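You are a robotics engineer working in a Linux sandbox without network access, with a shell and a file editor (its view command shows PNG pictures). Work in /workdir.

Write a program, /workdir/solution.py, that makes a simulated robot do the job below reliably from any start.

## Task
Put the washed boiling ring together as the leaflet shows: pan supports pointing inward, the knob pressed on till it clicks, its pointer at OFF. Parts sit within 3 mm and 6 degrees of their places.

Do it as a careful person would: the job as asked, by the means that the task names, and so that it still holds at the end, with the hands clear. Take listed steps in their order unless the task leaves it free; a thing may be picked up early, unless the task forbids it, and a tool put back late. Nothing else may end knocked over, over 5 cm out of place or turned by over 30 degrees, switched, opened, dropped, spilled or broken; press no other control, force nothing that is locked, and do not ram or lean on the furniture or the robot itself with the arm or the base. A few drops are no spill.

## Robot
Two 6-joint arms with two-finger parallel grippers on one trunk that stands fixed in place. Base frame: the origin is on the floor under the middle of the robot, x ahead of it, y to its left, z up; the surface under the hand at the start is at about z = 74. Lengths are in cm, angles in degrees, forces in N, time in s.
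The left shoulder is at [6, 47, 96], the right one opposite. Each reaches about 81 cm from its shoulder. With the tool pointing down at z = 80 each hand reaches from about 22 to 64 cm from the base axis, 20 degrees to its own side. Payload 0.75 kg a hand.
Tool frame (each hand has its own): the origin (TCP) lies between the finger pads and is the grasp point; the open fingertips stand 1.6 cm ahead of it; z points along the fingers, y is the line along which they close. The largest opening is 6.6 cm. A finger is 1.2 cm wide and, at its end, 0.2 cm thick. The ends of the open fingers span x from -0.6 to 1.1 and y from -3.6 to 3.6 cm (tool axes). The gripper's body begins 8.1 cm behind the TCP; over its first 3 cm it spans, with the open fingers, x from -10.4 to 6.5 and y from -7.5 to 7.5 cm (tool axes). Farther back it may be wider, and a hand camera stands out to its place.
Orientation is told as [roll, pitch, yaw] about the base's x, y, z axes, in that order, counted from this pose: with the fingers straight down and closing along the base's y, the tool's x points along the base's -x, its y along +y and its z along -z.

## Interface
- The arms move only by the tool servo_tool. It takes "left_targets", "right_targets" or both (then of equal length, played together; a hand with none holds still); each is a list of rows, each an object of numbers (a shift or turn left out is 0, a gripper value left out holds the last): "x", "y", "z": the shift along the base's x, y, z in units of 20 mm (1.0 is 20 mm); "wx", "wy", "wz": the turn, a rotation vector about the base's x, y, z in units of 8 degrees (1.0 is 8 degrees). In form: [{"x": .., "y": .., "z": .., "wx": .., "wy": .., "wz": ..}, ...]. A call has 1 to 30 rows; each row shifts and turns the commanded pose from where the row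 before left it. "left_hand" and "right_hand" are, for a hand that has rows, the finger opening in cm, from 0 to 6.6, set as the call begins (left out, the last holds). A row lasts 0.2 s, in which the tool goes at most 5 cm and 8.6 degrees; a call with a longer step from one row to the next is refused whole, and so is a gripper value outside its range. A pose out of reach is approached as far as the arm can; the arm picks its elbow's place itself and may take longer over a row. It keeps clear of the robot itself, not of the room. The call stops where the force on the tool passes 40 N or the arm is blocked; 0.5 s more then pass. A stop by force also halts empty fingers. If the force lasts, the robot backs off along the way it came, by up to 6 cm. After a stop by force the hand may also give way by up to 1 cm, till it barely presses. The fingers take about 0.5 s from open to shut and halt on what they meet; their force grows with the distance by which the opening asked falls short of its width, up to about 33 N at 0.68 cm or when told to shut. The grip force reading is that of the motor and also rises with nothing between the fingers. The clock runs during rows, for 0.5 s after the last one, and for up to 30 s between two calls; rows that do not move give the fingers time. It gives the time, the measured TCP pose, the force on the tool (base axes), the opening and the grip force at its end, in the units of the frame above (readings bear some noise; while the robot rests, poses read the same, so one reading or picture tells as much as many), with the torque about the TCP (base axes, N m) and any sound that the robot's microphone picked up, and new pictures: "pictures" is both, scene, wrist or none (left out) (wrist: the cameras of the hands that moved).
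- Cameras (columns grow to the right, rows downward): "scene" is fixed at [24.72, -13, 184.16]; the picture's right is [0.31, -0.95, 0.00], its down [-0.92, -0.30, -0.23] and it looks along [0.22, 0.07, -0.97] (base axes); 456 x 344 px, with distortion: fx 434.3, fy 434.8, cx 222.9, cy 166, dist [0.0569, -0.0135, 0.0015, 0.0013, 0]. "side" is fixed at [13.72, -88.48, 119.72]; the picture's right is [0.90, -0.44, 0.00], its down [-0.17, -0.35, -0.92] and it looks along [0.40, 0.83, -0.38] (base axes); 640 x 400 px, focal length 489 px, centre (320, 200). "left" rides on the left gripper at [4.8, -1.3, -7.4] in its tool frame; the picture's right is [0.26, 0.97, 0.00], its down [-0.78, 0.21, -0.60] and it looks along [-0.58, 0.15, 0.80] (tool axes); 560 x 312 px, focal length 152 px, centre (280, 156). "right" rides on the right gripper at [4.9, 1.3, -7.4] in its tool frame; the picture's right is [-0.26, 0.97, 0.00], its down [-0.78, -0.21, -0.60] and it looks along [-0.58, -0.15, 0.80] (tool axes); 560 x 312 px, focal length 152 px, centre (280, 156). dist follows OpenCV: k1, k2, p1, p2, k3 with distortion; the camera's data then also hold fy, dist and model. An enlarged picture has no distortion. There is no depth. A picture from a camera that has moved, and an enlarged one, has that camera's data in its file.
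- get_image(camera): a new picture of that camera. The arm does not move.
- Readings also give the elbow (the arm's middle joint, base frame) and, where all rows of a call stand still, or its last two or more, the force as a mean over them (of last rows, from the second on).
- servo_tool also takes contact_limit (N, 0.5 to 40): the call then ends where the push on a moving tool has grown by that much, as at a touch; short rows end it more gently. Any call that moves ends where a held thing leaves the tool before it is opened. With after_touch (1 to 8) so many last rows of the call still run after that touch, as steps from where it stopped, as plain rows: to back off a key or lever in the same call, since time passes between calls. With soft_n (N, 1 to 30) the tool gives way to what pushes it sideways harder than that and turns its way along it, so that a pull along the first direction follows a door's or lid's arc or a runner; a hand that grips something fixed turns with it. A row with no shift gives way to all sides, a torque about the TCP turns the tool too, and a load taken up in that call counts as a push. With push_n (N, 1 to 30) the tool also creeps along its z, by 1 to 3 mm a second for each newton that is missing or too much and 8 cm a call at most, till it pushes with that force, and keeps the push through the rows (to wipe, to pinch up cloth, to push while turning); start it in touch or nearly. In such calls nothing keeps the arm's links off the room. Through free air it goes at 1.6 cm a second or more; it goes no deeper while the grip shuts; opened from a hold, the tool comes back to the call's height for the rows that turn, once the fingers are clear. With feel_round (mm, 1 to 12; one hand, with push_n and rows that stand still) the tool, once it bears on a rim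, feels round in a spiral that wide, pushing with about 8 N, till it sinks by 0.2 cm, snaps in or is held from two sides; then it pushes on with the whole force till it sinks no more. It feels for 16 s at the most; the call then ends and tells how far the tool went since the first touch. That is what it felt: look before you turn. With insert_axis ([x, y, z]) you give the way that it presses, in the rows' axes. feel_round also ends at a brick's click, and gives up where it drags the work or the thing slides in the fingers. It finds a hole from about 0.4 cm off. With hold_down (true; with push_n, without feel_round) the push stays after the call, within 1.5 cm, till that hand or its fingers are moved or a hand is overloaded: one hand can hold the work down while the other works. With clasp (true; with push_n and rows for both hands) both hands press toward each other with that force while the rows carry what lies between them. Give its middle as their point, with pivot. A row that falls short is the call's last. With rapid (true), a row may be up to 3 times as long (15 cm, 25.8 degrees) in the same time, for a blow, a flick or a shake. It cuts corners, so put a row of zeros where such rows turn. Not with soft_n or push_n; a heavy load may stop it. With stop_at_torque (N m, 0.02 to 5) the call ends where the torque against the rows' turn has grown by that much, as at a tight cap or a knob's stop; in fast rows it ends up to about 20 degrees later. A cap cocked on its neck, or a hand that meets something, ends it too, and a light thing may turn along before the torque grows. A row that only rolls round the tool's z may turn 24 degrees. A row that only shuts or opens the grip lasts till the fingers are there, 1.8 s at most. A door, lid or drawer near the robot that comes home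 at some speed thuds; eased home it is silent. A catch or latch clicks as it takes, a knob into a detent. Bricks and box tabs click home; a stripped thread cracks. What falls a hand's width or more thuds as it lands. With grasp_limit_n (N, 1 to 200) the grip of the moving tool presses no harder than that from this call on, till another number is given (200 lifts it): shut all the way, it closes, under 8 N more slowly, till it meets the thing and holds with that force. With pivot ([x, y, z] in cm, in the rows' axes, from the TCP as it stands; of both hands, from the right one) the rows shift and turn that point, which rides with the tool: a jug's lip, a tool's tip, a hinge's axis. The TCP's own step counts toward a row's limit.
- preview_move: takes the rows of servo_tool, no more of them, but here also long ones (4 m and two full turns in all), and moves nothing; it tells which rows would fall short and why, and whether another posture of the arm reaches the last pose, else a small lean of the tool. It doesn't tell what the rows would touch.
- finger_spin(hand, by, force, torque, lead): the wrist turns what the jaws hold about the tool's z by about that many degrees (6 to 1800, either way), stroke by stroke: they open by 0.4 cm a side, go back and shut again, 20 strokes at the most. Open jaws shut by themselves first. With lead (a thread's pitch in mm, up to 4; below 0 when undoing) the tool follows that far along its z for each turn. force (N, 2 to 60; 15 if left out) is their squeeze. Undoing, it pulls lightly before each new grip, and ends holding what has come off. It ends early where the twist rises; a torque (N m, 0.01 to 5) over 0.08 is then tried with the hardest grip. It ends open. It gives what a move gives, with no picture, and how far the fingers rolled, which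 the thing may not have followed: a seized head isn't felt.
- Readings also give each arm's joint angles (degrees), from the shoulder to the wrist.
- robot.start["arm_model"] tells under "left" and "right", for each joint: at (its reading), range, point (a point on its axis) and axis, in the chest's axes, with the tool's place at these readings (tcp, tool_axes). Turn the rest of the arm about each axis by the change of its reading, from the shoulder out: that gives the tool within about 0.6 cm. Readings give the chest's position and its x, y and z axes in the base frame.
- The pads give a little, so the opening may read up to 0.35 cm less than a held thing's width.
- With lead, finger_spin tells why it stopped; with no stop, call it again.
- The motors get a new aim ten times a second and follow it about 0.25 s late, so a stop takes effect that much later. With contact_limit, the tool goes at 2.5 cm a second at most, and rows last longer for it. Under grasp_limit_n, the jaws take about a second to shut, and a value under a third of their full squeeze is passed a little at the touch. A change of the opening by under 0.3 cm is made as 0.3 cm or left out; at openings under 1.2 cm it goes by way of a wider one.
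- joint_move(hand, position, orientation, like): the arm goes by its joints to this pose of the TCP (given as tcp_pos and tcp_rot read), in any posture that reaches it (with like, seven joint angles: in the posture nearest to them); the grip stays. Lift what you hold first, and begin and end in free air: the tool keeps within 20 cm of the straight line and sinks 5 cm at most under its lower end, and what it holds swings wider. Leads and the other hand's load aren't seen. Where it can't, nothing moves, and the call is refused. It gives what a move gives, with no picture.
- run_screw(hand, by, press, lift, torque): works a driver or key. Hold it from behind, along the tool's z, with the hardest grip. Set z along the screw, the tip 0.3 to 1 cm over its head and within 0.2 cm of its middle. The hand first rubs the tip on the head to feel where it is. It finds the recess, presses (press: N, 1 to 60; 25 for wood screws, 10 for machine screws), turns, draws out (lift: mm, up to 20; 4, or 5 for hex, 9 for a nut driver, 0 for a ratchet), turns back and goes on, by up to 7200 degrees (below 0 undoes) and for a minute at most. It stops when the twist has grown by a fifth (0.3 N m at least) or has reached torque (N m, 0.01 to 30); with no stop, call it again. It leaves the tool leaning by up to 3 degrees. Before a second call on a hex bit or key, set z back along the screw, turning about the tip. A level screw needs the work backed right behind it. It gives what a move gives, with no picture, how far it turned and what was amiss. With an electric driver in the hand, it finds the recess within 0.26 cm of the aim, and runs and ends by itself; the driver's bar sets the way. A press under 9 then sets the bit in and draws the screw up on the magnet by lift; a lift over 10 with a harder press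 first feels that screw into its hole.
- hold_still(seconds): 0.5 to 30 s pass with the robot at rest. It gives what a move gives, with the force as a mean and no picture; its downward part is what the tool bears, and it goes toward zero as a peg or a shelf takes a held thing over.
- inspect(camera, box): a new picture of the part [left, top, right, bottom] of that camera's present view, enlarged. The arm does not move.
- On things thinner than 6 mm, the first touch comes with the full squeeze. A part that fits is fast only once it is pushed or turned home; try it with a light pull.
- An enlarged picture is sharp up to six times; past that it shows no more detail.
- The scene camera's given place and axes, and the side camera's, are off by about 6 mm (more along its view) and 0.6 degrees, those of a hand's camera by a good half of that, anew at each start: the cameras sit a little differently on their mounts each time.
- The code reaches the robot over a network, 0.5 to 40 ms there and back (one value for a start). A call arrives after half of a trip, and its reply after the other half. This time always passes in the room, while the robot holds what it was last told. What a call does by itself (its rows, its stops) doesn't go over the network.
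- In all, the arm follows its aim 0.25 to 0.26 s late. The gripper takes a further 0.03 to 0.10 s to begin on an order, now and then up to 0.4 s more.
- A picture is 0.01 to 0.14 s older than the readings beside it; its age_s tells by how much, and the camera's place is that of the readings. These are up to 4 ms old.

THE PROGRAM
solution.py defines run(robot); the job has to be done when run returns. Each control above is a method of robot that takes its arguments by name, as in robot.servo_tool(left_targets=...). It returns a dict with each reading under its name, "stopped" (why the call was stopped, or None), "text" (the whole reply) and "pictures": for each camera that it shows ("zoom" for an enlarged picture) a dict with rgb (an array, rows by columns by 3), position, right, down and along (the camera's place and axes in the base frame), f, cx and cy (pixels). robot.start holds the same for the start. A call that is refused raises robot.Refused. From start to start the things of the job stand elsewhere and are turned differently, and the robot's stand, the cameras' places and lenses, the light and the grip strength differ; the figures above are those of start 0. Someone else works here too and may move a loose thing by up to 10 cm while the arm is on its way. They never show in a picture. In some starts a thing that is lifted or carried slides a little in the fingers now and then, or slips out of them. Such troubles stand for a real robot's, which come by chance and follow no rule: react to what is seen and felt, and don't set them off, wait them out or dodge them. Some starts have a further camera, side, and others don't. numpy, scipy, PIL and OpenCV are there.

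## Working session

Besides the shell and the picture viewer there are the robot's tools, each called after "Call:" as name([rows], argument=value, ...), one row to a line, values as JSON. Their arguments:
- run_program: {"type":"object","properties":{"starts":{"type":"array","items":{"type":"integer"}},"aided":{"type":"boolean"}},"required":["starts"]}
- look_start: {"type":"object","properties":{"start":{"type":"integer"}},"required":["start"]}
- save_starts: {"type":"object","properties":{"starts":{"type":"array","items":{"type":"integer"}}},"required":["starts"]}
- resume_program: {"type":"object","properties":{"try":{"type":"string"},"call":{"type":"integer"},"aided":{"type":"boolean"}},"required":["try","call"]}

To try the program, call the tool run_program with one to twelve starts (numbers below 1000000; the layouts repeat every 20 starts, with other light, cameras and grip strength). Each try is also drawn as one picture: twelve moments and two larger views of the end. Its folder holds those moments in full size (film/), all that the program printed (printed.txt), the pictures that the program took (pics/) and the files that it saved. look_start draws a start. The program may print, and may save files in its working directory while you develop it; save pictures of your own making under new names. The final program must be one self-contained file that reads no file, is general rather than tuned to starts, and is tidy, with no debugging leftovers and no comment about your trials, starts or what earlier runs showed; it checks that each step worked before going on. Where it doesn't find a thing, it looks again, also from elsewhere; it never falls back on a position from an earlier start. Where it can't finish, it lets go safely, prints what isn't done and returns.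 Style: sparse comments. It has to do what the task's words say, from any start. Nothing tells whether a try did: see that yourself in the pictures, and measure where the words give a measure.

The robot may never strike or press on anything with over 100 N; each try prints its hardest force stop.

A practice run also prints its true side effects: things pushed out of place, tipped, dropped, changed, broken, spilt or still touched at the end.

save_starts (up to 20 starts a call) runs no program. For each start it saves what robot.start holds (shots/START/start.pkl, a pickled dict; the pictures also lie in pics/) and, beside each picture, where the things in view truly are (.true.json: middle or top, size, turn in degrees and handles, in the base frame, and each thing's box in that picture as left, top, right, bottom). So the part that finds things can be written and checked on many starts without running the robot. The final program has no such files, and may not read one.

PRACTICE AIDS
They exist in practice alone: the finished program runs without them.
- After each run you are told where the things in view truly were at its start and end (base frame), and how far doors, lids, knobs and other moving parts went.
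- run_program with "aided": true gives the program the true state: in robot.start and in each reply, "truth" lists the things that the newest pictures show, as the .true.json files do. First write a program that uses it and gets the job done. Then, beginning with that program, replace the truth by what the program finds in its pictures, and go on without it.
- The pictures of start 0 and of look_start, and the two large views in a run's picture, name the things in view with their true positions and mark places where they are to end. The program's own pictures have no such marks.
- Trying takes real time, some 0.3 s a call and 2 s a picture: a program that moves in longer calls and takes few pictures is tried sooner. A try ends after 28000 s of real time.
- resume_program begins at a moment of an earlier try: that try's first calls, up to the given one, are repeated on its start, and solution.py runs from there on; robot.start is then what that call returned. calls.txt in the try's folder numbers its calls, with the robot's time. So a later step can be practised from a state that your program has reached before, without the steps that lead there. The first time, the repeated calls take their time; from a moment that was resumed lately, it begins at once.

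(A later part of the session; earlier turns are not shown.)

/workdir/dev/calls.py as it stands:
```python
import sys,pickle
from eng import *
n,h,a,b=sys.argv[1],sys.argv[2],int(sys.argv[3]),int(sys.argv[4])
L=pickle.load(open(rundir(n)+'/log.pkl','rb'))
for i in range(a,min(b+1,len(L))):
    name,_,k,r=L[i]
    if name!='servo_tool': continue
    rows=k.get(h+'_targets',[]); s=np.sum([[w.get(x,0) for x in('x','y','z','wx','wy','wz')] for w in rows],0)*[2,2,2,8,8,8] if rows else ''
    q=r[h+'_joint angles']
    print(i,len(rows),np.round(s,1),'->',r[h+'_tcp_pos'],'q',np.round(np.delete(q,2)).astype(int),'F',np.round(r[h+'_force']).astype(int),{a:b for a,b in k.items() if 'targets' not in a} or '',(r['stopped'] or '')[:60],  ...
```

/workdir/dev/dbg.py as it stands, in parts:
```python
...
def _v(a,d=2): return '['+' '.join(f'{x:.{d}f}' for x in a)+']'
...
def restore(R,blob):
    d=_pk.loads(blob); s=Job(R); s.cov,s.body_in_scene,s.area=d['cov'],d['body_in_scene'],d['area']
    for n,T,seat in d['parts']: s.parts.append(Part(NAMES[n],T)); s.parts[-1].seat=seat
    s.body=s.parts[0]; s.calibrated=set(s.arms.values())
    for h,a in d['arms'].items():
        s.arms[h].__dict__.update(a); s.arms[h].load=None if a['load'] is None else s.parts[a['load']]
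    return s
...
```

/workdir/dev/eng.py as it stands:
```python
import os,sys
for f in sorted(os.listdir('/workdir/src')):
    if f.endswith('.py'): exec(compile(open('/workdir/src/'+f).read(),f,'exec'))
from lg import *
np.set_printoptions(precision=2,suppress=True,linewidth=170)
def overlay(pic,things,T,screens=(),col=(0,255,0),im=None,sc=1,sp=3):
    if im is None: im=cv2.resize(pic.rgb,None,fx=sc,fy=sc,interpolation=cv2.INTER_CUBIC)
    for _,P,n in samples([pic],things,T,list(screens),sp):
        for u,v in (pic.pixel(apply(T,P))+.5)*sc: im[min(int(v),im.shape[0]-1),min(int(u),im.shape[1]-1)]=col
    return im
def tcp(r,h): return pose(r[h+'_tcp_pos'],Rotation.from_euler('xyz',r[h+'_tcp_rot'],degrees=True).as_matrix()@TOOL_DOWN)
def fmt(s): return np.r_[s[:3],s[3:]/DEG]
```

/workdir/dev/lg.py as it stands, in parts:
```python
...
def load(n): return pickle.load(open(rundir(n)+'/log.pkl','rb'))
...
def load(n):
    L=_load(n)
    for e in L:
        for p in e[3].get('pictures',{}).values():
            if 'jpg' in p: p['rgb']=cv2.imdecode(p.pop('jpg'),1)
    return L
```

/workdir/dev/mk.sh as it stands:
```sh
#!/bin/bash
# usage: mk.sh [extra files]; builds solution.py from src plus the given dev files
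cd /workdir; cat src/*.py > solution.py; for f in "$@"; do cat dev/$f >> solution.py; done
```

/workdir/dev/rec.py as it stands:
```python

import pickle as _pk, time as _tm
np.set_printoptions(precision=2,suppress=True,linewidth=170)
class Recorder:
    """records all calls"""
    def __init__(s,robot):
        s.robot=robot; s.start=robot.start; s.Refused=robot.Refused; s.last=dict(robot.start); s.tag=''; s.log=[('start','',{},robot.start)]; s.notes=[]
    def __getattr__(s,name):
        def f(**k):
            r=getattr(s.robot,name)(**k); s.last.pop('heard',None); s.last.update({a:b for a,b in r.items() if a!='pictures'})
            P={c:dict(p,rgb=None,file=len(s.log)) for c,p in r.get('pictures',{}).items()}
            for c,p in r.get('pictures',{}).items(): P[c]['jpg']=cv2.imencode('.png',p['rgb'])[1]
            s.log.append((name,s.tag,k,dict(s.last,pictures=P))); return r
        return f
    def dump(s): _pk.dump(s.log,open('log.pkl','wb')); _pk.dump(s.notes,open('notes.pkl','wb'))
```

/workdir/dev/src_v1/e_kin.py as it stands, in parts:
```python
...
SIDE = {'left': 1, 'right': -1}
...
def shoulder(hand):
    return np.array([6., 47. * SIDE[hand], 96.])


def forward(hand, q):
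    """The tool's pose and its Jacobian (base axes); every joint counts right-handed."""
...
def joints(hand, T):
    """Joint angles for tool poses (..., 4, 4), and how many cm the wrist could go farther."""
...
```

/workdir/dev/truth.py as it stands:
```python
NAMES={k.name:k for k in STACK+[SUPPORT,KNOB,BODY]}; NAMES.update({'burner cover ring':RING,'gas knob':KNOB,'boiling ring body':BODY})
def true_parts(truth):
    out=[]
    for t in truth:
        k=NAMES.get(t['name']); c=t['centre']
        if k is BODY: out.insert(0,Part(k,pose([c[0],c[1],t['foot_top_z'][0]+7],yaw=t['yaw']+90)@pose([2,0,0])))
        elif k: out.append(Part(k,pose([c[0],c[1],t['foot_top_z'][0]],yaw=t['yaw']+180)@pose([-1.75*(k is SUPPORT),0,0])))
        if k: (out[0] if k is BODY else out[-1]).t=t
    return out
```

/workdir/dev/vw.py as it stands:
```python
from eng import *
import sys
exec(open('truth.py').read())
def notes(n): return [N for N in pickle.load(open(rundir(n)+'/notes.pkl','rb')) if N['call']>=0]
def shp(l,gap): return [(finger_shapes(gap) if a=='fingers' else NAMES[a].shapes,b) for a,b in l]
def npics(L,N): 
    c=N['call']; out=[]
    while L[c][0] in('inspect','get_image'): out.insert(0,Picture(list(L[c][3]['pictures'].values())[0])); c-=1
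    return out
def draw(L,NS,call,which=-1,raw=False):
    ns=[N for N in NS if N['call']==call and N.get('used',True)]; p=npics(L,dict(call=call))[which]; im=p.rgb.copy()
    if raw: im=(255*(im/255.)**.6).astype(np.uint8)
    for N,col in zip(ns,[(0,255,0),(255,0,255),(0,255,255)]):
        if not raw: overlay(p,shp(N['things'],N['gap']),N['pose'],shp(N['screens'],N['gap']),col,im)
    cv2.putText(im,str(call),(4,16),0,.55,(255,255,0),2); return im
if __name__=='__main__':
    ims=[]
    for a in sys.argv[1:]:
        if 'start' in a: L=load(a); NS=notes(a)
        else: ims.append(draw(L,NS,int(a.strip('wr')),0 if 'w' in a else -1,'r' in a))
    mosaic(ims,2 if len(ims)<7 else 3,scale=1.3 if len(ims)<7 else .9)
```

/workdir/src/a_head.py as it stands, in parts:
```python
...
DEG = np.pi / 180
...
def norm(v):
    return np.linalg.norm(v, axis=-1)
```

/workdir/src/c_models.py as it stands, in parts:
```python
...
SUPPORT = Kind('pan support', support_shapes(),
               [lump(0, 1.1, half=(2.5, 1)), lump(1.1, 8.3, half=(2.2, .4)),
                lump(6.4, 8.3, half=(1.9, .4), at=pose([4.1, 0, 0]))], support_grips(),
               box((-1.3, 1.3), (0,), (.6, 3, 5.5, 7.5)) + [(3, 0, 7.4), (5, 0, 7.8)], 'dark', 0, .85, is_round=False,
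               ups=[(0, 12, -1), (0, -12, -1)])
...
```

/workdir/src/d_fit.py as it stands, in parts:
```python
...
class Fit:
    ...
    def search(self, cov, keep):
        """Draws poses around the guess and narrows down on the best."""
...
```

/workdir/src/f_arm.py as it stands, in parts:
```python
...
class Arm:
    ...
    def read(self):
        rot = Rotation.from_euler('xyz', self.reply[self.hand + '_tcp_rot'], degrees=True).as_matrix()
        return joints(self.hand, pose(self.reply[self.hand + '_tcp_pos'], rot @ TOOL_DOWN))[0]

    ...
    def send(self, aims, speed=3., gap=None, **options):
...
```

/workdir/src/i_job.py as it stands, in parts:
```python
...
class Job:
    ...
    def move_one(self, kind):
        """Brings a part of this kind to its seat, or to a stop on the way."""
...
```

```bash
cd /workdir/dev; python vw.py 025_start12 581wr 592wr 592 025_start16 391 413 413w; ls ../runs/025_start12/film | head -20; python calls.py 025_start12 right 597 625
```

```text
00_0s.png
01_28s.png
02_76s.png
03_116s.png
04_149s.png
05_211s.png
06_260s.png
07_368s.png
08_466s.png
09_576s.png
10_815s.png
11_896s.png
597 10 [-0.7 -0.1 10.4 -0.1  0.5  0.8] -> [65.32, -10.64, 83.25] q [ 28  62  38  16  48 -27] F [ 6  3 -2]  stopped in row 8 (right hand): the force on the tool passed  
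598 9 [-0.8 -0.2  9.5 -0.2  0.5  0.7] -> [64.28, -11.13, 85.95] q [ 28  61  32  14  59 -24] F [3 1 1]  stopped in row 9 (right hand): the force on the tool passed  
599 8 [-1.1 -0.5  8.6  0.5 -1.   0.4] -> [62.76, -11.83, 85.38] q [ 28  61  32  14  64 -24] F [-13  -8  -3]  stopped in row 8 (right hand): the force on the tool passed  
600 8 [-1.3 -0.6  9.   0.5 -1.   0.4] -> [61.37, -12.63, 86.76] q [ 28  61  30  13  72 -22] F [-16  -9  -3]  stopped in row 8 (right hand): the force on the tool passed  
601 7 [-1.2 -0.6  7.4  0.4 -1.   0.3] -> [60.74, -13.02, 86.71] q [ 28  61  29  13  75 -21] F [ 5  2 -1]  stopped in row 6 (right hand): the force on the tool passed  
602 8 [-1.6 -0.8  8.8  0.4 -1.   0.4] -> [59.79, -13.56, 85.37] q [ 28  61  31  12  76 -21] F [ 6  3 -1]  stopped in row 5 (right hand): the force on the tool passed  
603 9 [-1.7 -0.9 10.1  0.5 -1.1  0.5] -> [58.3, -14.34, 93.8] q [ 28  54  27  12  87 -20] F [19 11 -2]   
604 24 [ 11.2   5.5   1.8  26.1 -37.6  -3.3] -> [69.22, -8.58, 93.48] q [ 28  55  43  31  29 -44] F [26 12 -8]   
605 10 [  0.9  -0.2 -11.7  -1.2  -0.4  -1.2] -> [70.05, -8.83, 85.73] q [ 27  61  48  49  17 -64] F [1 1 1]   
609 6 [-0.5  0.1 -3.2 -1.2  1.5  0.3] -> [69.54, -9.19, 82.18] q [ 27  64  48  49  17 -65] F [-11  -4   4]   
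610 3 [ 0.2  0.3  0.8  0.5 -1.  -0. ] -> [69.85, -9.03, 82.8] q [ 27  64  47  49  17 -65] F [-6 -3  2]   
611 5 [-0.2 -0.1 -1.4 -0.5  0.9 -0. ] -> [69.78, -8.89, 82.2] q [ 28  65  46  48  17 -64] F [-5 -1  4]   
612 2 [-0.1 -0.  -0.4 -0.2  0.3 -0. ] -> [69.86, -8.84, 82.2] q [ 28  65  46  50  16 -66] F [-1 -2  5]   
613 2 [-0.  -0.  -0.3 -0.1  0.2 -0. ] -> [69.87, -8.83, 82.18] q [ 28  65  46  50  16 -66] F [-4 -3  7]   
614 1 [ 0.4  0.2  2.1  0.9 -1.9 -0.3] -> [69.94, -8.82, 82.23] q [ 28  65  46  51  16 -66] F [ 6  2 -3]   
615 4 [0. 0. 0. 0. 0. 0.] -> [69.98, -8.92, 82.18] q [ 28  65  46  50  16 -66] F [-2  0 -1] {'right_hand': 1.1}  
616 4 [0. 0. 0. 0. 0. 0.] -> [70.0, -8.87, 82.24] q [ 28  65  46  51  15 -66] F [-2 -2 -1] {'right_hand': 1.65}  
617 4 [0. 0. 0. 0. 0. 0.] -> [69.99, -8.89, 82.21] q [ 28  65  46  50  15 -66] F [ 0  0 -1] {'right_hand': 6.6}  
618 9 [-1.9 -2.5  2.8 -0.4 -0.6 -1.4] -> [67.91, -10.92, 84.43] q [ 27  55  62  68  12 -84] F [10  4 -7]   
619 8 [-2.3 -2.1  1.5 -0.3  0.2 -0.2] -> [65.7, -13.09, 86.21] q [  26   48   73   84   12 -102] F [ 9  4 -7]   
620 3 [-0.1  0.   0.9  0.1  0.1  0.2] -> [65.68, -13.14, 87.15] q [ 26  46  73  81  12 -98] F [ 8  4 -7]   
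621 30 [-44.1 -35.3  17.3 -25.2  56.  -32.9] -> [22.1, -48.32, 107.28] q [-12 -41 122   6  95 -16] F [3 0 3]   
622 2 [-2.2 -0.8 -0.3 -2.   2.2 -4.5] -> [19.77, -49.25, 106.96] q [-13 -44 124   3  97 -13] F [ 3 -2  2]   
```

View /workdir/v/a.png

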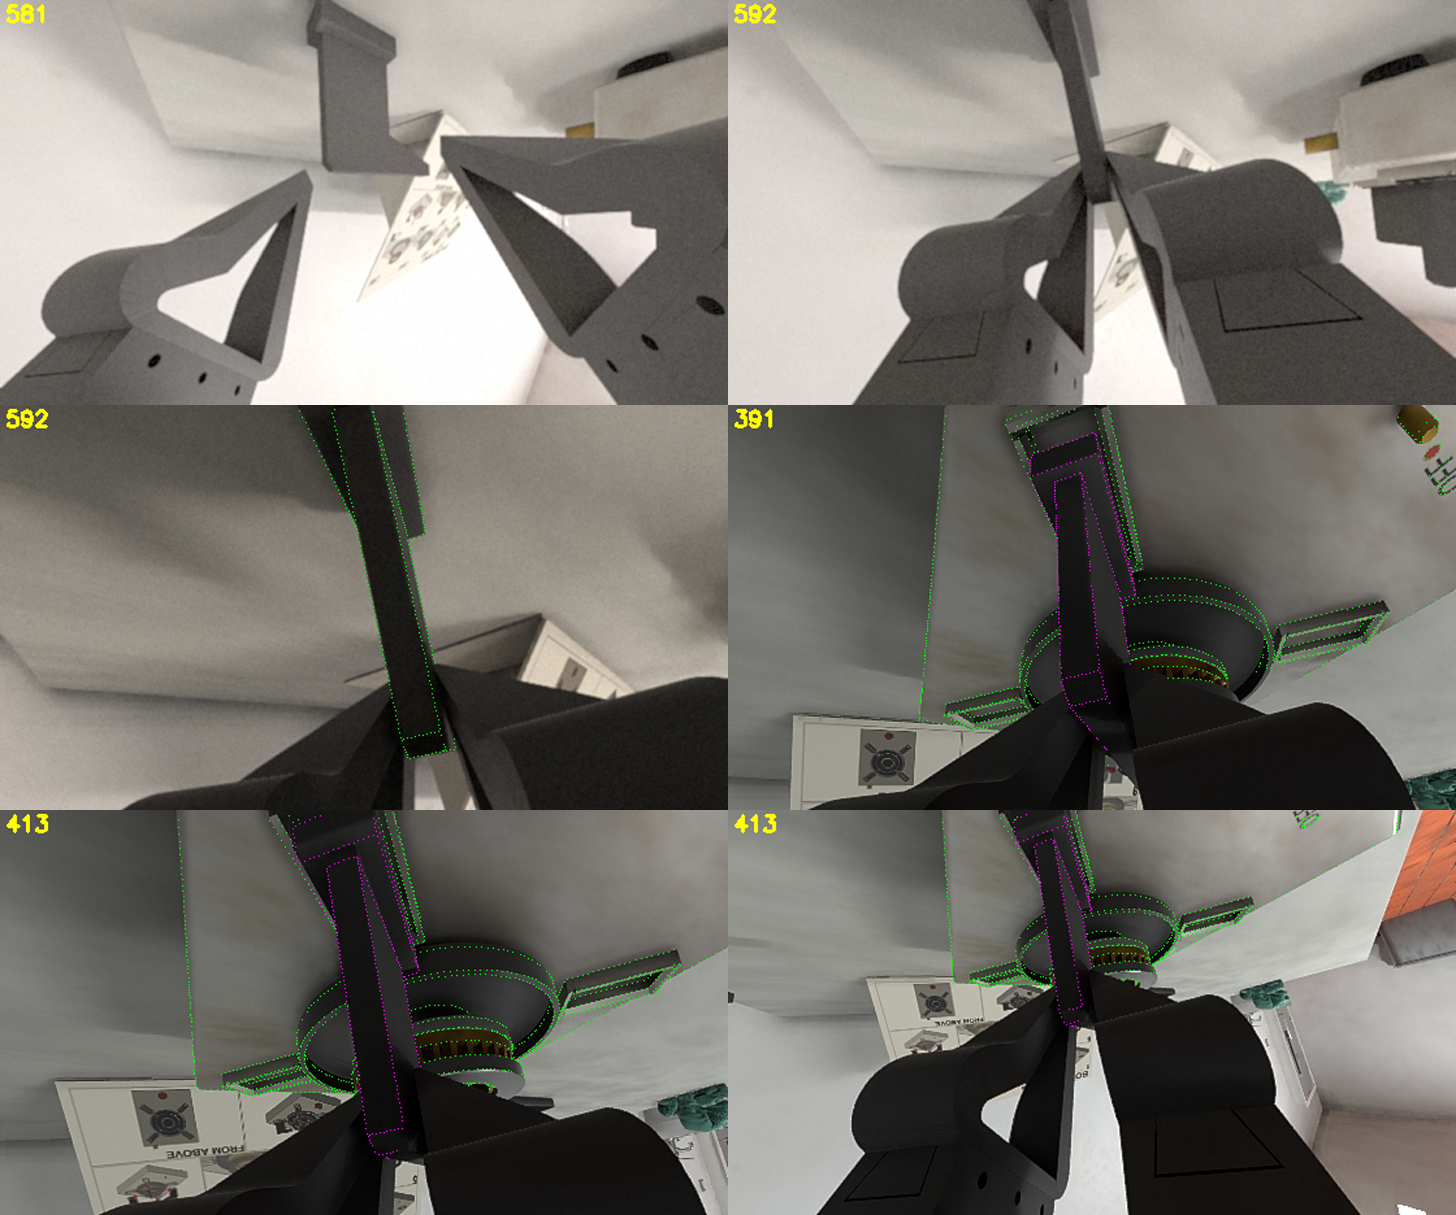

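View /workdir/runs/025_start12/film.png

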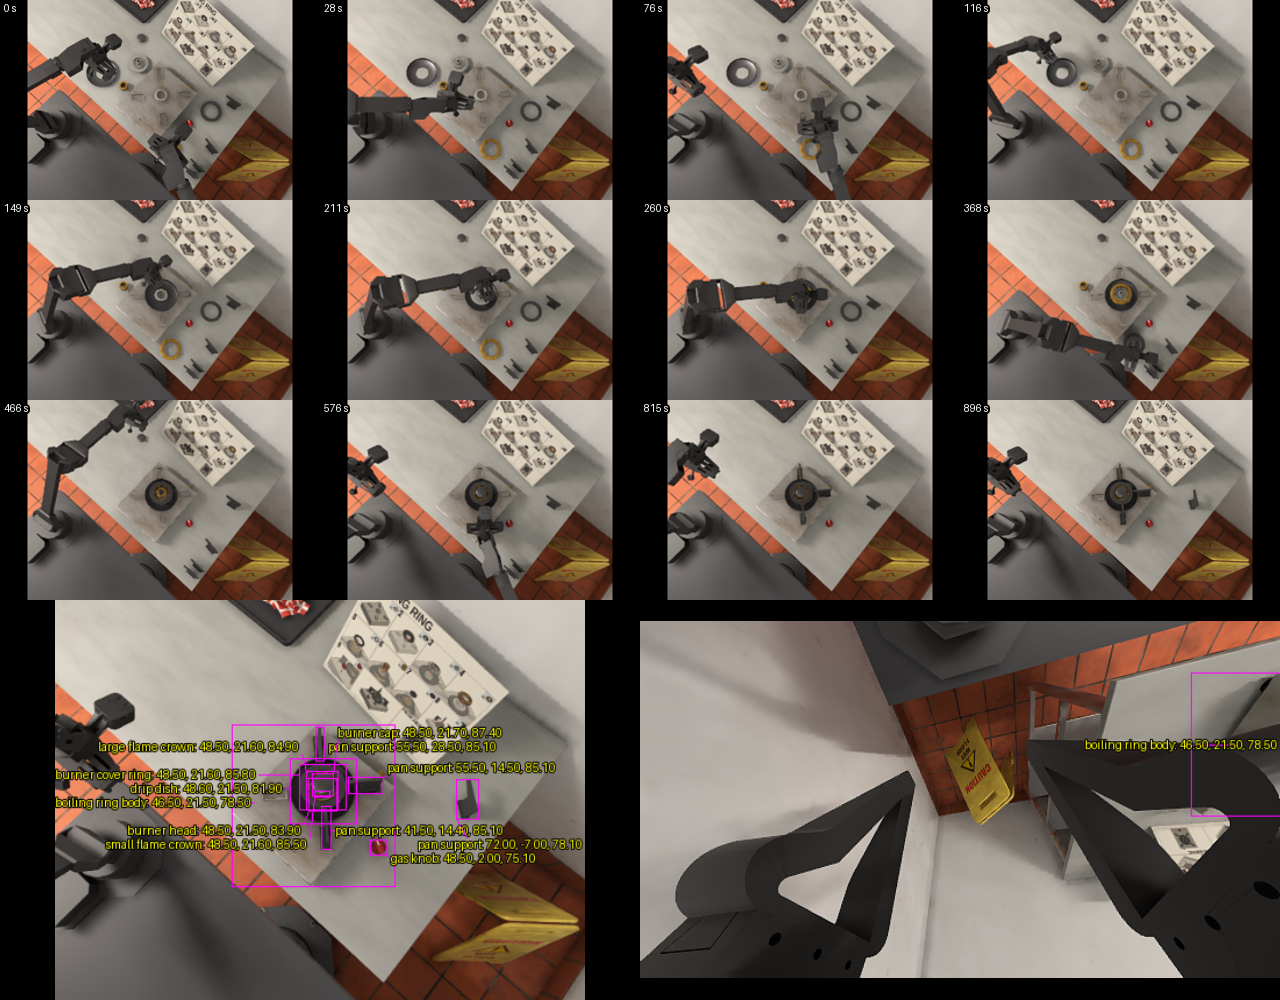

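```bash
cd /workdir/dev; cat > fr.py <<'E'
import sys,pickle,glob
from eng import *
rows=[]
for d in sorted(glob.glob('/workdir/runs/02[35]_*')):
    L=pickle.load(open(d+'/log.pkl','rb'))
    for h in SIDE:
        prev=None; R=[]
        for i,(name,_,k,r) in enumerate(L):
            q=joints(h,tcp(r,h))[0]
            if name=='servo_tool' and h+'_targets' in k and prev is not None and not r['stopped'] and 'push_n' not in k:
                J=forward(h,q)[1]; F=np.array(r[h+'_force']); tau=J[:3].T@F/100+J[3:].T@np.array(r[h+'_wrist_torque'])
                R.append(np.r_[q/DEG,(q-prev)/DEG,tau,F,i,r[h+'_finger_gap']])
            prev=q
        R=np.array(R)
        if len(R)<20: continue
        s=f'{d[-11:]} {h[0]}'
        for j in (1,2,4):
            for sg in (-1,1):
                m=(R[:,6+j]*sg>1.5); s+=f' | j{j}{sg:+d} {np.percentile(R[m,12+j],[10,50,90]).round(1)}' if m.any() else ' | -'
        print(s); rows.append(R)
R=np.vstack(rows); F=norm(R[:,18:21])
for a,b in zip(range(20,100,8),range(28,108,8)):
    m=(R[:,2]>=a)&(R[:,2]<b); up=m&(R[:,7]<-1.5)
    if m.any(): print(a,b,m.sum(),'maxF',F[m].max().round(),'rising',up.sum(),np.sort(F[up])[::-1][:8].round())
E
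python fr.py
```

```text
/023_start0 l | j1-1 [-0.2  0.2  3.6] | j1+1 [-1.4  0.   2.7] | j2-1 [1.4 2.1 4.2] | j2+1 [-3.3 -1.5 -0.5] | j4-1 [-2.2  0.   2.9] | j4+1 [-1.7 -0.8  2.9]
/023_start0 r | j1-1 [-0.2  2.1  3.6] | j1+1 [-1.5 -0.8  2. ] | j2-1 [1.2 2.2 4.1] | j2+1 [-3.3 -1.3 -0.8] | j4-1 [-2.1 -0.1  1.2] | j4+1 [-1.  -0.3  1.6]
/023_start1 l | j1-1 [-0.   0.8  2.5] | j1+1 [-0.9  0.5  2.3] | j2-1 [1.  2.5 3.7] | j2+1 [-2.  -1.2 -0.3] | j4-1 [-1.3  0.1  1.4] | j4+1 [-1.1 -0.4  2.6]
/023_start1 r | j1-1 [-0.3 -0.1  0.1] | j1+1 [-0.2  0.6  1.7] | j2-1 [0.3 2.4 2.9] | j2+1 [-1.8 -1.5 -1.3] | j4-1 [-0.6  0.4  1.7] | j4+1 [-1.1  1.4  2.8]
/023_start2 l | j1-1 [-0.2  1.3  3.9] | j1+1 [-1.5  0.3  1.4] | j2-1 [1.1 2.3 3.5] | j2+1 [-3.  -1.8 -1. ] | j4-1 [-2.6 -0.1  1.8] | j4+1 [-2.1 -0.4  2.3]
/023_start2 r | j1-1 [-0.2  1.7  4.3] | j1+1 [-1.4 -0.1  2.6] | j2-1 [0.8 2.  4.2] | j2+1 [-2.8 -1.5 -0.1] | j4-1 [-1.1 -0.   2. ] | j4+1 [-2.3 -0.5  1.5]
/023_start3 l | j1-1 [-0.3  1.6  3.6] | j1+1 [-1.4  0.3  1.9] | j2-1 [1.2 2.3 3.8] | j2+1 [-3.4 -1.7 -0.8] | j4-1 [-2.2 -0.2  1.7] | j4+1 [-1.3 -0.1  2.4]
/023_start3 r | j1-1 [-0.1  2.3  3.5] | j1+1 [-1.3  0.3  2.6] | j2-1 [1.5 2.7 4.4] | j2+1 [-3.1 -1.7 -0.5] | j4-1 [-1.8 -0.   2.7] | j4+1 [-1.8 -0.4  1.1]
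/023_start4 l | j1-1 [-0.2  0.8  3.7] | j1+1 [-1.3  0.6  1.7] | j2-1 [1.5 2.5 3.4] | j2+1 [-3.2 -1.8 -0.3] | j4-1 [-2.4 -0.1  2. ] | j4+1 [-2.1 -0.6  1.7]
/023_start4 r | j1-1 [-0.2  1.8  3.4] | j1+1 [-1.2  0.   2.7] | j2-1 [0.9 2.2 4.3] | j2+1 [-3.1 -1.6  0.1] | j4-1 [-2.3  0.1  1.9] | j4+1 [-1.9 -0.6  2.2]
/023_start5 l | j1-1 [-0.2  1.1  3.7] | j1+1 [-1.1  0.3  2. ] | j2-1 [1.3 2.3 3.9] | j2+1 [-3.  -1.7 -0.4] | j4-1 [-2.5 -0.1  1.6] | j4+1 [-1.5 -0.4  1.9]
/023_start5 r | j1-1 [-0.1  1.7  2.9] | j1+1 [-1.1  0.   2.7] | j2-1 [0.8 2.3 4.1] | j2+1 [-2.4 -1.2  0.1] | j4-1 [-0.3  0.1  1.5] | j4+1 [-2.2 -0.6  2.2]
/025_start1 l | j1-1 [-0.1  1.9  3.2] | j1+1 [-1.3  0.2  1.4] | j2-1 [0.7 2.  3. ] | j2+1 [-2.5 -1.5 -0.3] | j4-1 [-1.5  0.1  1.8] | j4+1 [-2.  -0.6  1.3]
/025_start1 r | j1-1 [-0.3  0.5  3.5] | j1+1 [-1.5 -0.3  2.2] | j2-1 [0.7 2.2 3.5] | j2+1 [-2.9 -1.4 -0.6] | j4-1 [-1.1 -0.1  1.9] | j4+1 [-2.2 -0.4  1.6]
025_start12 l | j1-1 [-0.2  2.1  3.5] | j1+1 [-1.6  0.3  1.3] | j2-1 [1.1 2.6 3.8] | j2+1 [-2.8 -1.7 -0.4] | j4-1 [-2.3 -0.1  1.6] | j4+1 [-1.2 -0.3  2.4]
025_start12 r | j1-1 [-0.3  0.7  4.2] | j1+1 [-1.8 -0.5  1.9] | j2-1 [0.6 2.  3.1] | j2+1 [-2.5 -1.4  0.1] | j4-1 [-2.3  0.2  2.1] | j4+1 [-2.3 -0.8  0.8]
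025_start16 l | j1-1 [-0.1  1.7  3.7] | j1+1 [-1.5  0.4  1.9] | j2-1 [1.2 2.9 3.8] | j2+1 [-3.  -1.9 -0.7] | j4-1 [-1.8 -0.2  1.7] | j4+1 [-2.1 -0.2  2. ]
025_start16 r | j1-1 [-0.7  0.4  2.8] | j1+1 [-1.6 -0.   1.3] | j2-1 [-0.2  1.6  3.1] | j2+1 [-3.1 -1.6 -0.3] | j4-1 [-1.5  0.   1.7] | j4+1 [-2.  -0.5  1.8]
/025_start7 l | j1-1 [-0.2  2.   3.7] | j1+1 [-1.5  0.6  1.4] | j2-1 [1.1 2.9 4. ] | j2+1 [-3.5 -1.5 -0.5] | j4-1 [-2.3 -0.2  1.8] | j4+1 [-1.7 -0.3  3. ]
/025_start7 r | j1-1 [-0.3  1.3  3.8] | j1+1 [-1.4 -0.2  1.8] | j2-1 [0.9 1.9 3.4] | j2+1 [-3.4 -1.5 -0.3] | j4-1 [-2.2  0.2  1.8] | j4+1 [-2.3 -0.5  1.6]
20 28 31 maxF 22.0 rising 5 [22. 20. 18. 18.  7.]
28 36 26 maxF 20.0 rising 2 [20. 15.]
36 44 171 maxF 30.0 rising 17 [23. 23. 19. 19. 14. 14. 13.  9.]
44 52 337 maxF 26.0 rising 31 [22. 21. 20. 19. 19. 19. 19. 19.]
52 60 485 maxF 26.0 rising 47 [21. 21. 19. 18. 18. 18. 17. 17.]
60 68 483 maxF 19.0 rising 78 [17. 16. 16. 16. 16. 16. 16. 16.]
68 76 426 maxF 29.0 rising 76 [17. 17. 17. 16. 16. 15. 15. 15.]
76 84 249 maxF 26.0 rising 57 [15. 14. 14. 14. 14. 14. 13. 13.]
84 92 172 maxF 14.0 rising 41 [14. 13. 12. 12. 12. 11. 10. 10.]
92 100 211 maxF 17.0 rising 42 [13. 12. 11. 11. 10. 10. 10. 10.]
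```

```bash
cd /workdir/dev; cat > x7.py <<'E'
def _main(R):
    def show(t):
        r=R.last; print('Looking',t,r['right_tcp_pos'],np.delete(r['right_joint angles'],2)[[1,2,4]],np.round(r['right_force']),(r['stopped'] or '')[:30])
    show('start')
    for i in range(7):
        R.servo_tool(right_targets=[dict(z=.25)]*2); show(i)
    R.servo_tool(right_targets=[dict(z=-.25)]*14); show('down')
    R.servo_tool(right_targets=[dict(z=.15)]*30); show('slow up')
    R.servo_tool(right_targets=[dict(z=-.3)]*15); show('down')
    R.servo_tool(right_targets=[dict(z=.5)]*9); show('fast up')
E
./mk.sh rec.py truth.py dbg.py x7.py; sed -n '590,596p' ../runs/025_start12/calls.txt | cut -c1-200
```

```text
590 842.0 s hold_still
591 842.0 s get_image
592 842.0 s inspect
593 843.9 s servo_tool
594 845.4 s servo_tool
595 847.4 s servo_tool
596 849.1 s servo_tool
```

Call:
resume_program(try="025_start12", call=592, aided=true)

```text
start 12: the program ran to its end; ended at 862 s after 11 calls; force stops 1, the hardest at 40 N; side effects: ring support3 is still touched; picture: runs/026_start12/film.png
truly, at the start (base frame, cm): boiling ring body middle [46.5, 21.5, 78.5], turned -90.0 degrees; pan support middle [30.5, -12.0, 78.1], turned -91.0 degrees; pan support middle [34.7, -12.5, 78.1], turned -92.0 degrees; pan support middle [45.8, -12.1, 78.1], turned -100.0 degrees; pan support middle [70.2, -6.9, 78.1], turned -84.0 degrees; drip dish middle [38.4, 54.9, 74.9], turned -89.0 degrees; burner head middle [55.3, 43.3, 76.5], turned -102.0 degrees; large flame crown middle [32.4, 1.0, 75.1], turned -93.0 degrees; burner cover ring middle [60.9, -2.6, 74.4], turned -87.0 degrees; small flame crown middle [40.5, 40.6, 75.7], turned 45.0 degrees; burner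 cap middle [67.9, 52.9, 74.8], turned -110.0 degrees; gas knob middle [48.5, 2.0, 75.1], turned -116.0 degrees
truly, at the end (base frame, cm): boiling ring body middle [46.5, 21.5, 78.5], turned -90.0 degrees; pan support middle [55.5, 14.5, 85.1], turned -43.0 degrees; pan support middle [55.5, 28.5, 85.1], turned 44.0 degrees; pan support middle [41.5, 14.4, 85.1], turned -135.0 degrees; pan support middle [70.1, -7.7, 88.9], turned -131.0 degrees; drip dish middle [48.6, 21.5, 81.9], turned -100.0 degrees; burner head middle [48.5, 21.5, 83.9], turned -132.0 degrees; large flame crown middle [48.5, 21.6, 84.9], turned -83.0 degrees; burner cover ring middle [48.5, 21.6, 85.8], turned 19.0 degrees; small flame crown middle [48.5, 21.6, 85.5], turned 94.0 degrees; burner cap middle [48.5, 21.7, 87.4], turned -150.0 degrees; gas knob middle [48.5, 2.0, 75.1], turned -116.0 degrees; boiling ring leaflet middle [84.8, 24.7, 87.3], turned -98.0 degrees
Looking start [69.1, -8.54, 82.23] [65.3 41.6 24.2] [ 20.   9. -11.]
Looking 0 [68.99, -8.61, 82.26] [65.2 41.5 25.1] [  5.   2. -11.]
Looking 1 [68.93, -8.69, 82.29] [65.1 41.3 25.8] [ 17.   8. -14.]
Looking 2 [68.85, -8.74, 82.3] [65.  41.  26.7] [ 23.  11. -17.]
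Looking 3 [68.74, -8.76, 82.54] [64.9 40.3 28.4] [ 20.  10. -19.]
Looking 4 [68.7, -8.78, 82.84] [64.8 39.6 29.6] [ 25.  12. -20.]
Looking 5 [68.73, -8.74, 83.52] [64.7 38.3 31.3] [ 28.  14. -21.]
Looking 6 [68.93, -8.62, 84.58] [64.5 36.6 32.9] [ 29.  15. -20.]
Looking down [68.86, -8.65, 84.25] [64.6 37.1 32.6] [ 8.  3. -4.] stopped in row 2 (right hand):
Looking slow up [69.07, -8.54, 93.41] [62.5 23.6 47.4] [-14.  -7.  -2.]
Looking down [68.87, -8.62, 84.8] [64.3 36.6 33.3] [ 3.  2. -0.]
Looking fast up [68.97, -8.56, 93.02] [62.6 24.  47.4] [-13.  -6.  -4.]
 cpu 0
```

```bash
cd /workdir/dev; cat > st.py <<'E'
# usage: st.py run call -> writes dev/state.py with the Job state saved at that call
import sys,pickle,glob
NS=pickle.load(open(glob.glob(f'/workdir/runs/{sys.argv[1]}')[0]+'/notes.pkl','rb'))
S=[N for N in NS if N['call']<0]
if len(sys.argv)<3: print([N['at'] for N in S])
else: open('/workdir/dev/state.py','w').write('BLOB='+repr([N for N in S if N['at']==int(sys.argv[2])][-1]['state'])+'\n')
E
python st.py 025_start12; python st.py 025_start12 572
cat > x7.py <<'E'
def _main(R):
    J=restore(R,BLOB); arm=J.arms['right']
    def show(t):
        r=R.last; print('Looking',t,'aim',_v(arm.aim[[1,2,4]]/DEG,1),'q',_v(arm.read()[[1,2,4]]/DEG,1),np.round(r['right_force']),_v(r['right_wrist_torque'],1),r['right_tcp_pos'][2],(r['stopped'] or '')[:10])
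    class Stop(Exception): pass
    def ld(*a): raise Stop
    J.lay_down=ld
    try: J.move_one(SUPPORT)
    except Stop: pass
    show('start')
    try:
        for i in range(8):
            arm.send([arm.aim-np.eye(6)[1]*DEG*.7]); show(i)
        for i in range(4):
            arm.send([arm.aim+np.array([0,-1,2,0,-1,0])*DEG]); show(i)
    except Trouble: show('stop')
E
./mk.sh rec.py truth.py dbg.py state.py x7.py
```

```text
[2, 47, 63, 93, 109, 142, 158, 188, 198, 235, 255, 287, 304, 330, 347, 381, 402, 431, 452, 519, 536, 570, 593, 594, 595, 596, 597, 598, 599, 600, 601, 602]Traceback (most recent call last):
  File "/workdir/dev/st.py", line 6, in <module>
    else: open('/workdir/dev/state.py','w').write('BLOB='+repr([N for N in S if N['at']==int(sys.argv[2])][-1]['state'])+'\n')
                                                               ~~~~~~~~~~~~~~~~~~~~~~~~~~~~~~~~~~~~~~~~~~~^^^^
IndexError: list index out of range
```

Call:
resume_program(try="025_start12", call=572, aided=true)

```text
start 12: the program ran to its end; ended at 817 s after 0 calls; force stops 0; side effects: none; picture: runs/027_start12/film.png
truly, at the start (base frame, cm): boiling ring body middle [46.5, 21.5, 78.5], turned -90.0 degrees; pan support middle [30.5, -12.0, 78.1], turned -91.0 degrees; pan support middle [34.7, -12.5, 78.1], turned -92.0 degrees; pan support middle [45.8, -12.1, 78.1], turned -100.0 degrees; pan support middle [70.2, -6.9, 78.1], turned -84.0 degrees; drip dish middle [38.4, 54.9, 74.9], turned -89.0 degrees; burner head middle [55.3, 43.3, 76.5], turned -102.0 degrees; large flame crown middle [32.4, 1.0, 75.1], turned -93.0 degrees; burner cover ring middle [60.9, -2.6, 74.4], turned -87.0 degrees; small flame crown middle [40.5,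 40.6, 75.7], turned 45.0 degrees; burner cap middle [67.9, 52.9, 74.8], turned -110.0 degrees; gas knob middle [48.5, 2.0, 75.1], turned -116.0 degrees
truly, at the end (base frame, cm): boiling ring body middle [46.5, 21.5, 78.5], turned -90.0 degrees; pan support middle [55.5, 14.5, 85.1], turned -43.0 degrees; pan support middle [55.5, 28.5, 85.1], turned 44.0 degrees; pan support middle [41.5, 14.4, 85.1], turned -135.0 degrees; pan support middle [70.2, -6.9, 78.1], turned -84.0 degrees; drip dish middle [48.6, 21.5, 81.9], turned -100.0 degrees; burner head middle [48.5, 21.5, 83.9], turned -132.0 degrees; large flame crown middle [48.5, 21.6, 84.9], turned -83.0 degrees; burner cover ring middle [48.5, 21.6, 85.8], turned 19.0 degrees; small flame crown middle [48.5, 21.6, 85.5], turned 94.0 degrees; burner cap middle [48.5, 21.7, 87.4], turned -150.0 degrees; gas knob middle [48.5, 2.0, 75.1], turned -116.0 degrees
Traceback (most recent call last):
```

```bash
cd /workdir/dev; python st.py 025_start12 570 && ./mk.sh rec.py truth.py dbg.py state.py x7.py
```

```text
(no output)
```

Call:
resume_program(try="025_start12", call=570, aided=true)

```text
start 12: the program ran to its end; ended at 844 s after 26 calls; force stops 1, the hardest at 40 N; side effects: ring support3 is still touched; picture: runs/028_start12/film.png
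truly, at the start (base frame, cm): boiling ring body middle [46.5, 21.5, 78.5], turned -90.0 degrees; pan support middle [30.5, -12.0, 78.1], turned -91.0 degrees; pan support middle [34.7, -12.5, 78.1], turned -92.0 degrees; pan support middle [45.8, -12.1, 78.1], turned -100.0 degrees; pan support middle [70.2, -6.9, 78.1], turned -84.0 degrees; drip dish middle [38.4, 54.9, 74.9], turned -89.0 degrees; burner head middle [55.3, 43.3, 76.5], turned -102.0 degrees; large flame crown middle [32.4, 1.0, 75.1], turned -93.0 degrees; burner cover ring middle [60.9, -2.6, 74.4], turned -87.0 degrees; small flame crown middle [40.5, 40.6, 75.7], turned 45.0 degrees; burner cap middle [67.9, 52.9, 74.8], turned -110.0 degrees; gas knob middle [48.5, 2.0, 75.1], turned -116.0 degrees
truly, at the end (base frame, cm): boiling ring body middle [46.5, 21.5, 78.5], turned -90.0 degrees; pan support middle [55.5, 14.5, 85.1], turned -43.0 degrees; pan support middle [55.5, 28.5, 85.1], turned 44.0 degrees; pan support middle [41.5, 14.4, 85.1], turned -135.0 degrees; pan support middle [70.8, -7.0, 78.3], turned -130.0 degrees; drip dish middle [48.6, 21.5, 81.9], turned -100.0 degrees; burner head middle [48.5, 21.5, 83.9], turned -132.0 degrees; large flame crown middle [48.5, 21.6, 84.9], turned -83.0 degrees; burner cover ring middle [48.5, 21.6, 85.8], turned 19.0 degrees; small flame crown middle [48.5, 21.6, 85.5], turned 94.0 degrees; burner cap middle [48.5, 21.7, 87.4], turned -150.0 degrees; gas knob middle [48.5, 2.0, 75.1], turned -116.0 degrees; boiling ring leaflet middle [84.8, 24.7, 87.3], turned -98.0 degrees; linen board middle [75.5, 16.0, 46.5], turned -90.0 degrees
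Looking start aim [62.0 40.3 24.7] q [66.2 41.0 24.5] [ 25.  12. -15.] [0.1 -0.1 -0.1] 81.54
Looking stop aim [62.7 40.3 24.6] q [66.2 41.2 24.4] [6. 4. 0.] [-0.1 0.2 0.1] 81.5 stopped in
 cpu 7
```

```bash
cd /workdir/dev; cat > x7.py <<'E'
def _main(R):
    J=restore(R,BLOB); arm=J.arms['right']
    def show(t):
        r=R.last; print('Looking',t,'aim',_v(arm.aim[[1,2,4]]/DEG,1),'q',_v(arm.read()[[1,2,4]]/DEG,1),np.round(r['right_force']),r['right_tcp_pos'][2],(r['stopped'] or '')[:10])
    class Stop(Exception): pass
    g=arm.grip
    def grip(gap):
        g(gap)
        if gap==0: raise Stop
    arm.grip=grip
    try: J.move_one(SUPPORT)
    except Stop: pass
    def steps(t,d,n):
        for i in range(n):
            try: arm.send([arm.aim+np.array(d)*DEG]); show(t)
            except Trouble: show(t); break
    show('start')
    steps('elbow up',[0,0,-1.5,0,0,0],3)
    steps('shoulder up',[0,-.6,0,0,0,0],7)
    steps('in',[0,-1.,2.,0,0,0],5)
E
./mk.sh rec.py truth.py dbg.py state.py x7.py
```

```text
(no output)
```

Call:
resume_program(try="025_start12", call=570, aided=true)

```text
start 12: the program ran to its end; ended at 844 s after 28 calls; force stops 1, the hardest at 40 N; side effects: ring support3 is still touched; picture: runs/029_start12/film.png
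truly, at the start (base frame, cm): boiling ring body middle [46.5, 21.5, 78.5], turned -90.0 degrees; pan support middle [30.5, -12.0, 78.1], turned -91.0 degrees; pan support middle [34.7, -12.5, 78.1], turned -92.0 degrees; pan support middle [45.8, -12.1, 78.1], turned -100.0 degrees; pan support middle [70.2, -6.9, 78.1], turned -84.0 degrees; drip dish middle [38.4, 54.9, 74.9], turned -89.0 degrees; burner head middle [55.3, 43.3, 76.5], turned -102.0 degrees; large flame crown middle [32.4, 1.0, 75.1], turned -93.0 degrees; burner cover ring middle [60.9, -2.6, 74.4], turned -87.0 degrees; small flame crown middle [40.5, 40.6, 75.7], turned 45.0 degrees; burner cap middle [67.9, 52.9, 74.8], turned -110.0 degrees; gas knob middle [48.5, 2.0, 75.1], turned -116.0 degrees
truly, at the end (base frame, cm): boiling ring body middle [46.5, 21.5, 78.5], turned -90.0 degrees; pan support middle [55.5, 14.5, 85.1], turned -43.0 degrees; pan support middle [55.5, 28.5, 85.1], turned 44.0 degrees; pan support middle [41.5, 14.4, 85.1], turned -135.0 degrees; pan support middle [72.3, -6.2, 78.3], turned -131.0 degrees; drip dish middle [48.6, 21.5, 81.9], turned -100.0 degrees; burner head middle [48.5, 21.5, 83.9], turned -132.0 degrees; large flame crown middle [48.5, 21.6, 84.9], turned -83.0 degrees; burner cover ring middle [48.5, 21.6, 85.8], turned 19.0 degrees; small flame crown middle [48.5, 21.6, 85.5], turned 94.0 degrees; burner cap middle [48.5, 21.7, 87.4], turned -150.0 degrees; gas knob middle [48.5, 2.0, 75.1], turned -116.0 degrees; boiling ring leaflet middle [84.8, 24.7, 87.3], turned -98.0 degrees; linen board middle [75.5, 16.0, 46.5], turned -90.0 degrees
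Looking start aim [67.1 38.2 22.1] q [66.8 40.3 21.4] [-6. -2.  4.] 82.11
Looking elbow up aim [67.1 36.7 22.1] q [66.9 39.7 21.7] [-15.  -6.   2.] 82.34
Looking elbow up aim [67.1 35.2 22.1] q [67.0 38.1 21.7] [-14.  -5.   2.] 83.44
Looking elbow up aim [67.1 33.7 22.1] q [67.3 36.5 21.4] [-8. -3.  0.] 84.37
Looking shoulder up aim [66.5 33.7 22.1] q [67.2 36.1 21.8] [ 1.  1. -2.] 84.85
Looking shoulder up aim [65.9 33.7 22.1] q [67.2 35.9 21.9] [ 6.  2. -6.] 84.86
Looking shoulder up aim [65.3 33.7 22.1] q [67.4 35.6 21.9] [ 17.   6. -10.] 84.92
Looking shoulder up aim [64.7 33.7 22.1] q [67.2 36.0 21.9] [ 10.   5. -10.] 84.82
Looking shoulder up aim [64.1 33.7 22.1] q [67.2 36.0 21.9] [ 25.  10. -14.] 84.83
Looking shoulder up aim [63.5 33.7 22.1] q [67.2 35.9 22.0] [ 28.  12. -17.] 84.87
Looking shoulder up aim [62.9 33.7 22.1] q [67.2 35.9 22.0] [ 32.  12. -19.] 84.91
Looking in aim [66.8 35.2 21.8] q [67.2 37.5 21.3] [ 8.  3. -2.] 83.96 stopped in
 cpu 7
```

```bash
cd /workdir/dev; cat > fr2.py <<'E'
import sys,pickle,glob,re
from eng import *
R=[]
for d in sorted(glob.glob('/workdir/runs/02[35]_*')):
    L=pickle.load(open(d+'/log.pkl','rb'))
    takes=[(int(re.search(r'#(\d+)',l).group(1)),l.split()[1]) for l in open(d+'/dbg.txt') if l.startswith('TAKE')]
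    for h in SIDE:
        for i,(name,_,k,r) in enumerate(L):
            if name=='servo_tool' and k.get(h+'_hand')==0 and i+1<len(L) and L[i+1][0]=='servo_tool':
                r2=L[i+1][3]; q0=joints(h,tcp(r,h))[0]; q=joints(h,tcp(r2,h))[0]; J=forward(h,q)[1]; F=np.array(r2[h+'_force'])
                tau=J[:3].T@F/100; what=[t for c,t in takes if c<i][-1]
                up=sum(w['z'] for w in L[i+1][2][h+'_targets'])*2
                s=np.sin([q[1]+.196,q[1]+q[2],q[1]+q[2]+q[4]]); T=tcp(r2,h); rad=norm((T[:3,3]-shoulder(h))[:2])
                R.append((rad,f"{d[-11:]} {h[0]} {what:7s} r {rad:.0f} sin {s} q {np.round(q[[1,2,4]]/DEG)} dq1 {(q-q0)[1]/DEG:.1f} cmd {up:.1f} rose {r2[h+'_tcp_pos'][2]-r[h+'_tcp_pos'][2]:.1f} tau1 {tau[1]:.1f}"))
for r,s in sorted(R)[::-1]:
    if r>60 or 'pan' in s and r>50 or 'drip' in s and r>44: print(s)
E
python fr2.py
```

```text
025_start12 r pan     r 74 sin [0.97 0.96 0.75] q [65. 41. 24.] dq1 -1.4 cmd 2.4 rose 0.1 tau1 4.1
025_start16 l burner  r 69 sin [0.94 0.93 0.61] q [59. 53. 30.] dq1 -2.9 cmd 4.7 rose 2.4 tau1 1.0
/025_start1 r pan     r 68 sin [0.91 0.89 0.63] q [55. 62. 24.] dq1 -2.2 cmd 4.5 rose 1.6 tau1 4.1
025_start12 l pan     r 67 sin [0.92 0.96 0.47] q [55. 51. 46.] dq1 -2.0 cmd 5.3 rose 1.9 tau1 4.2
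/023_start2 r pan     r 66 sin [0.84 0.94 0.63] q [46. 65. 31.] dq1 -1.7 cmd 4.9 rose 1.7 tau1 5.3
/023_start2 r pan     r 66 sin [0.84 0.94 0.62] q [46. 65. 31.] dq1 -1.5 cmd 4.7 rose 1.6 tau1 5.7
025_start12 r cover   r 66 sin [0.94 0.94 0.43] q [60. 50. 45.] dq1 -2.5 cmd 4.3 rose 2.0 tau1 2.5
/025_start7 l pan     r 65 sin [0.92 0.96 0.42] q [55. 50. 50.] dq1 -0.9 cmd 3.0 rose 0.9 tau1 5.8
025_start16 r cover   r 65 sin [0.94 0.93 0.45] q [59. 54. 41.] dq1 -1.9 cmd 3.5 rose 1.1 tau1 2.8
/023_start3 r pan     r 65 sin [0.89 0.86 0.57] q [51. 69. 25.] dq1 -2.4 cmd 4.4 rose 1.7 tau1 3.9
/025_start1 l pan     r 65 sin [0.91 0.96 0.41] q [54. 52. 50.] dq1 -1.4 cmd 5.1 rose 1.6 tau1 4.8
025_start12 l pan     r 65 sin [0.9  0.96 0.41] q [53. 54. 50.] dq1 -1.3 cmd 5.1 rose 1.8 tau1 4.7
/023_start0 l burner  r 65 sin [0.9  0.87 0.52] q [53. 66. 30.] dq1 -2.6 cmd 4.5 rose 2.2 tau1 2.7
/025_start1 r cover   r 65 sin [0.92 0.87 0.41] q [56. 63. 37.] dq1 -3.1 cmd 4.6 rose 2.5 tau1 3.2
/023_start5 l small   r 64 sin [0.9  0.93 0.42] q [53. 58. 44.] dq1 -2.5 cmd 4.7 rose 2.3 tau1 3.9
/025_start1 l large   r 64 sin [0.93 0.92 0.4 ] q [57. 56. 44.] dq1 -2.0 cmd 4.7 rose 1.7 tau1 2.8
025_start16 l large   r 64 sin [0.93 0.94 0.36] q [57. 52. 49.] dq1 -1.9 cmd 4.8 rose 2.0 tau1 3.8
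025_start16 l cover   r 64 sin [0.93 0.94 0.37] q [57. 53. 48.] dq1 -1.9 cmd 4.8 rose 2.0 tau1 4.2
/025_start1 l burner  r 64 sin [0.91 0.91 0.44] q [54. 60. 39.] dq1 -2.6 cmd 4.7 rose 2.2 tau1 0.8
/023_start4 l small   r 64 sin [0.92 0.95 0.35] q [56. 52. 52.] dq1 -2.8 cmd 5.1 rose 2.6 tau1 3.7
/023_start1 l large   r 64 sin [0.94 0.95 0.3 ] q [59. 48. 55.] dq1 -2.1 cmd 5.2 rose 2.3 tau1 5.1
/023_start4 l small   r 63 sin [0.91 0.95 0.33] q [55. 53. 53.] dq1 -2.2 cmd 5.1 rose 2.4 tau1 3.8
/023_start5 r pan     r 63 sin [0.91 0.9  0.27] q [54. 62. 48.] dq1 -2.8 cmd 4.5 rose 2.1 tau1 2.8
/023_start2 l burner  r 62 sin [0.88 0.87 0.45] q [51. 69. 33.] dq1 -2.3 cmd 3.8 rose 1.7 tau1 2.0
025_start12 l burner  r 62 sin [0.9  0.91 0.36] q [52. 62. 44.] dq1 -2.9 cmd 4.7 rose 2.6 tau1 0.8
/023_start0 r pan     r 62 sin [0.93 0.96 0.1 ] q [57. 49. 68.] dq1 -1.9 cmd 4.8 rose 2.0 tau1 5.1
/023_start2 l burner  r 62 sin [0.85 0.9  0.43] q [47. 70. 39.] dq1 -2.5 cmd 5.0 rose 2.3 tau1 3.4
/023_start3 l burner  r 62 sin [0.87 0.87 0.42] q [50. 70. 36.] dq1 -3.1 cmd 4.7 rose 2.5 tau1 2.2
/025_start7 l burner  r 62 sin [0.89 0.91 0.35] q [52. 63. 45.] dq1 -2.6 cmd 4.8 rose 2.5 tau1 3.6
/025_start7 r pan     r 61 sin [0.83 0.78 0.44] q [45. 84. 25.] dq1 -3.0 cmd 4.3 rose 2.1 tau1 4.3
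/025_start7 l large   r 60 sin [0.95 0.97 0.1 ] q [61. 43. 70.] dq1 -2.0 cmd 4.7 rose 2.0 tau1 3.8
/025_start7 l pan     r 60 sin [0.87 0.96 0.22] q [49. 56. 62.] dq1 -1.6 cmd 4.7 rose 2.0 tau1 5.3
/023_start5 l pan     r 59 sin [0.76 0.98 0.3 ] q [39. 64. 60.] dq1 -1.7 cmd 5.1 rose 2.2 tau1 5.2
/023_start3 l pan     r 59 sin [ 0.91  0.97 -0.05] q [54. 50. 79.] dq1 -2.0 cmd 4.8 rose 2.0 tau1 4.2
/023_start2 r pan     r 58 sin [0.82 0.8  0.29] q [44. 83. 36.] dq1 -2.9 cmd 4.2 rose 2.1 tau1 4.2
/023_start5 l pan     r 58 sin [ 0.89  0.97 -0.03] q [51. 53. 78.] dq1 -2.0 cmd 3.5 rose 2.3 tau1 4.1
/023_start2 l pan     r 57 sin [0.84 0.95 0.08] q [46. 63. 67.] dq1 -2.4 cmd 5.0 rose 2.3 tau1 4.7
/023_start4 l pan     r 54 sin [ 0.8   0.93 -0.01] q [42. 70. 69.] dq1 -2.2 cmd 4.5 rose 2.2 tau1 4.7
/023_start4 r pan     r 54 sin [0.83 0.8  0.01] q [45. 82. 53.] dq1 -3.0 cmd 4.4 rose 2.2 tau1 2.3
025_start12 r pan     r 52 sin [0.65 0.73 0.23] q [ 29. 104.  34.] dq1 -3.7 cmd 4.4 rose 2.7 tau1 4.3
```

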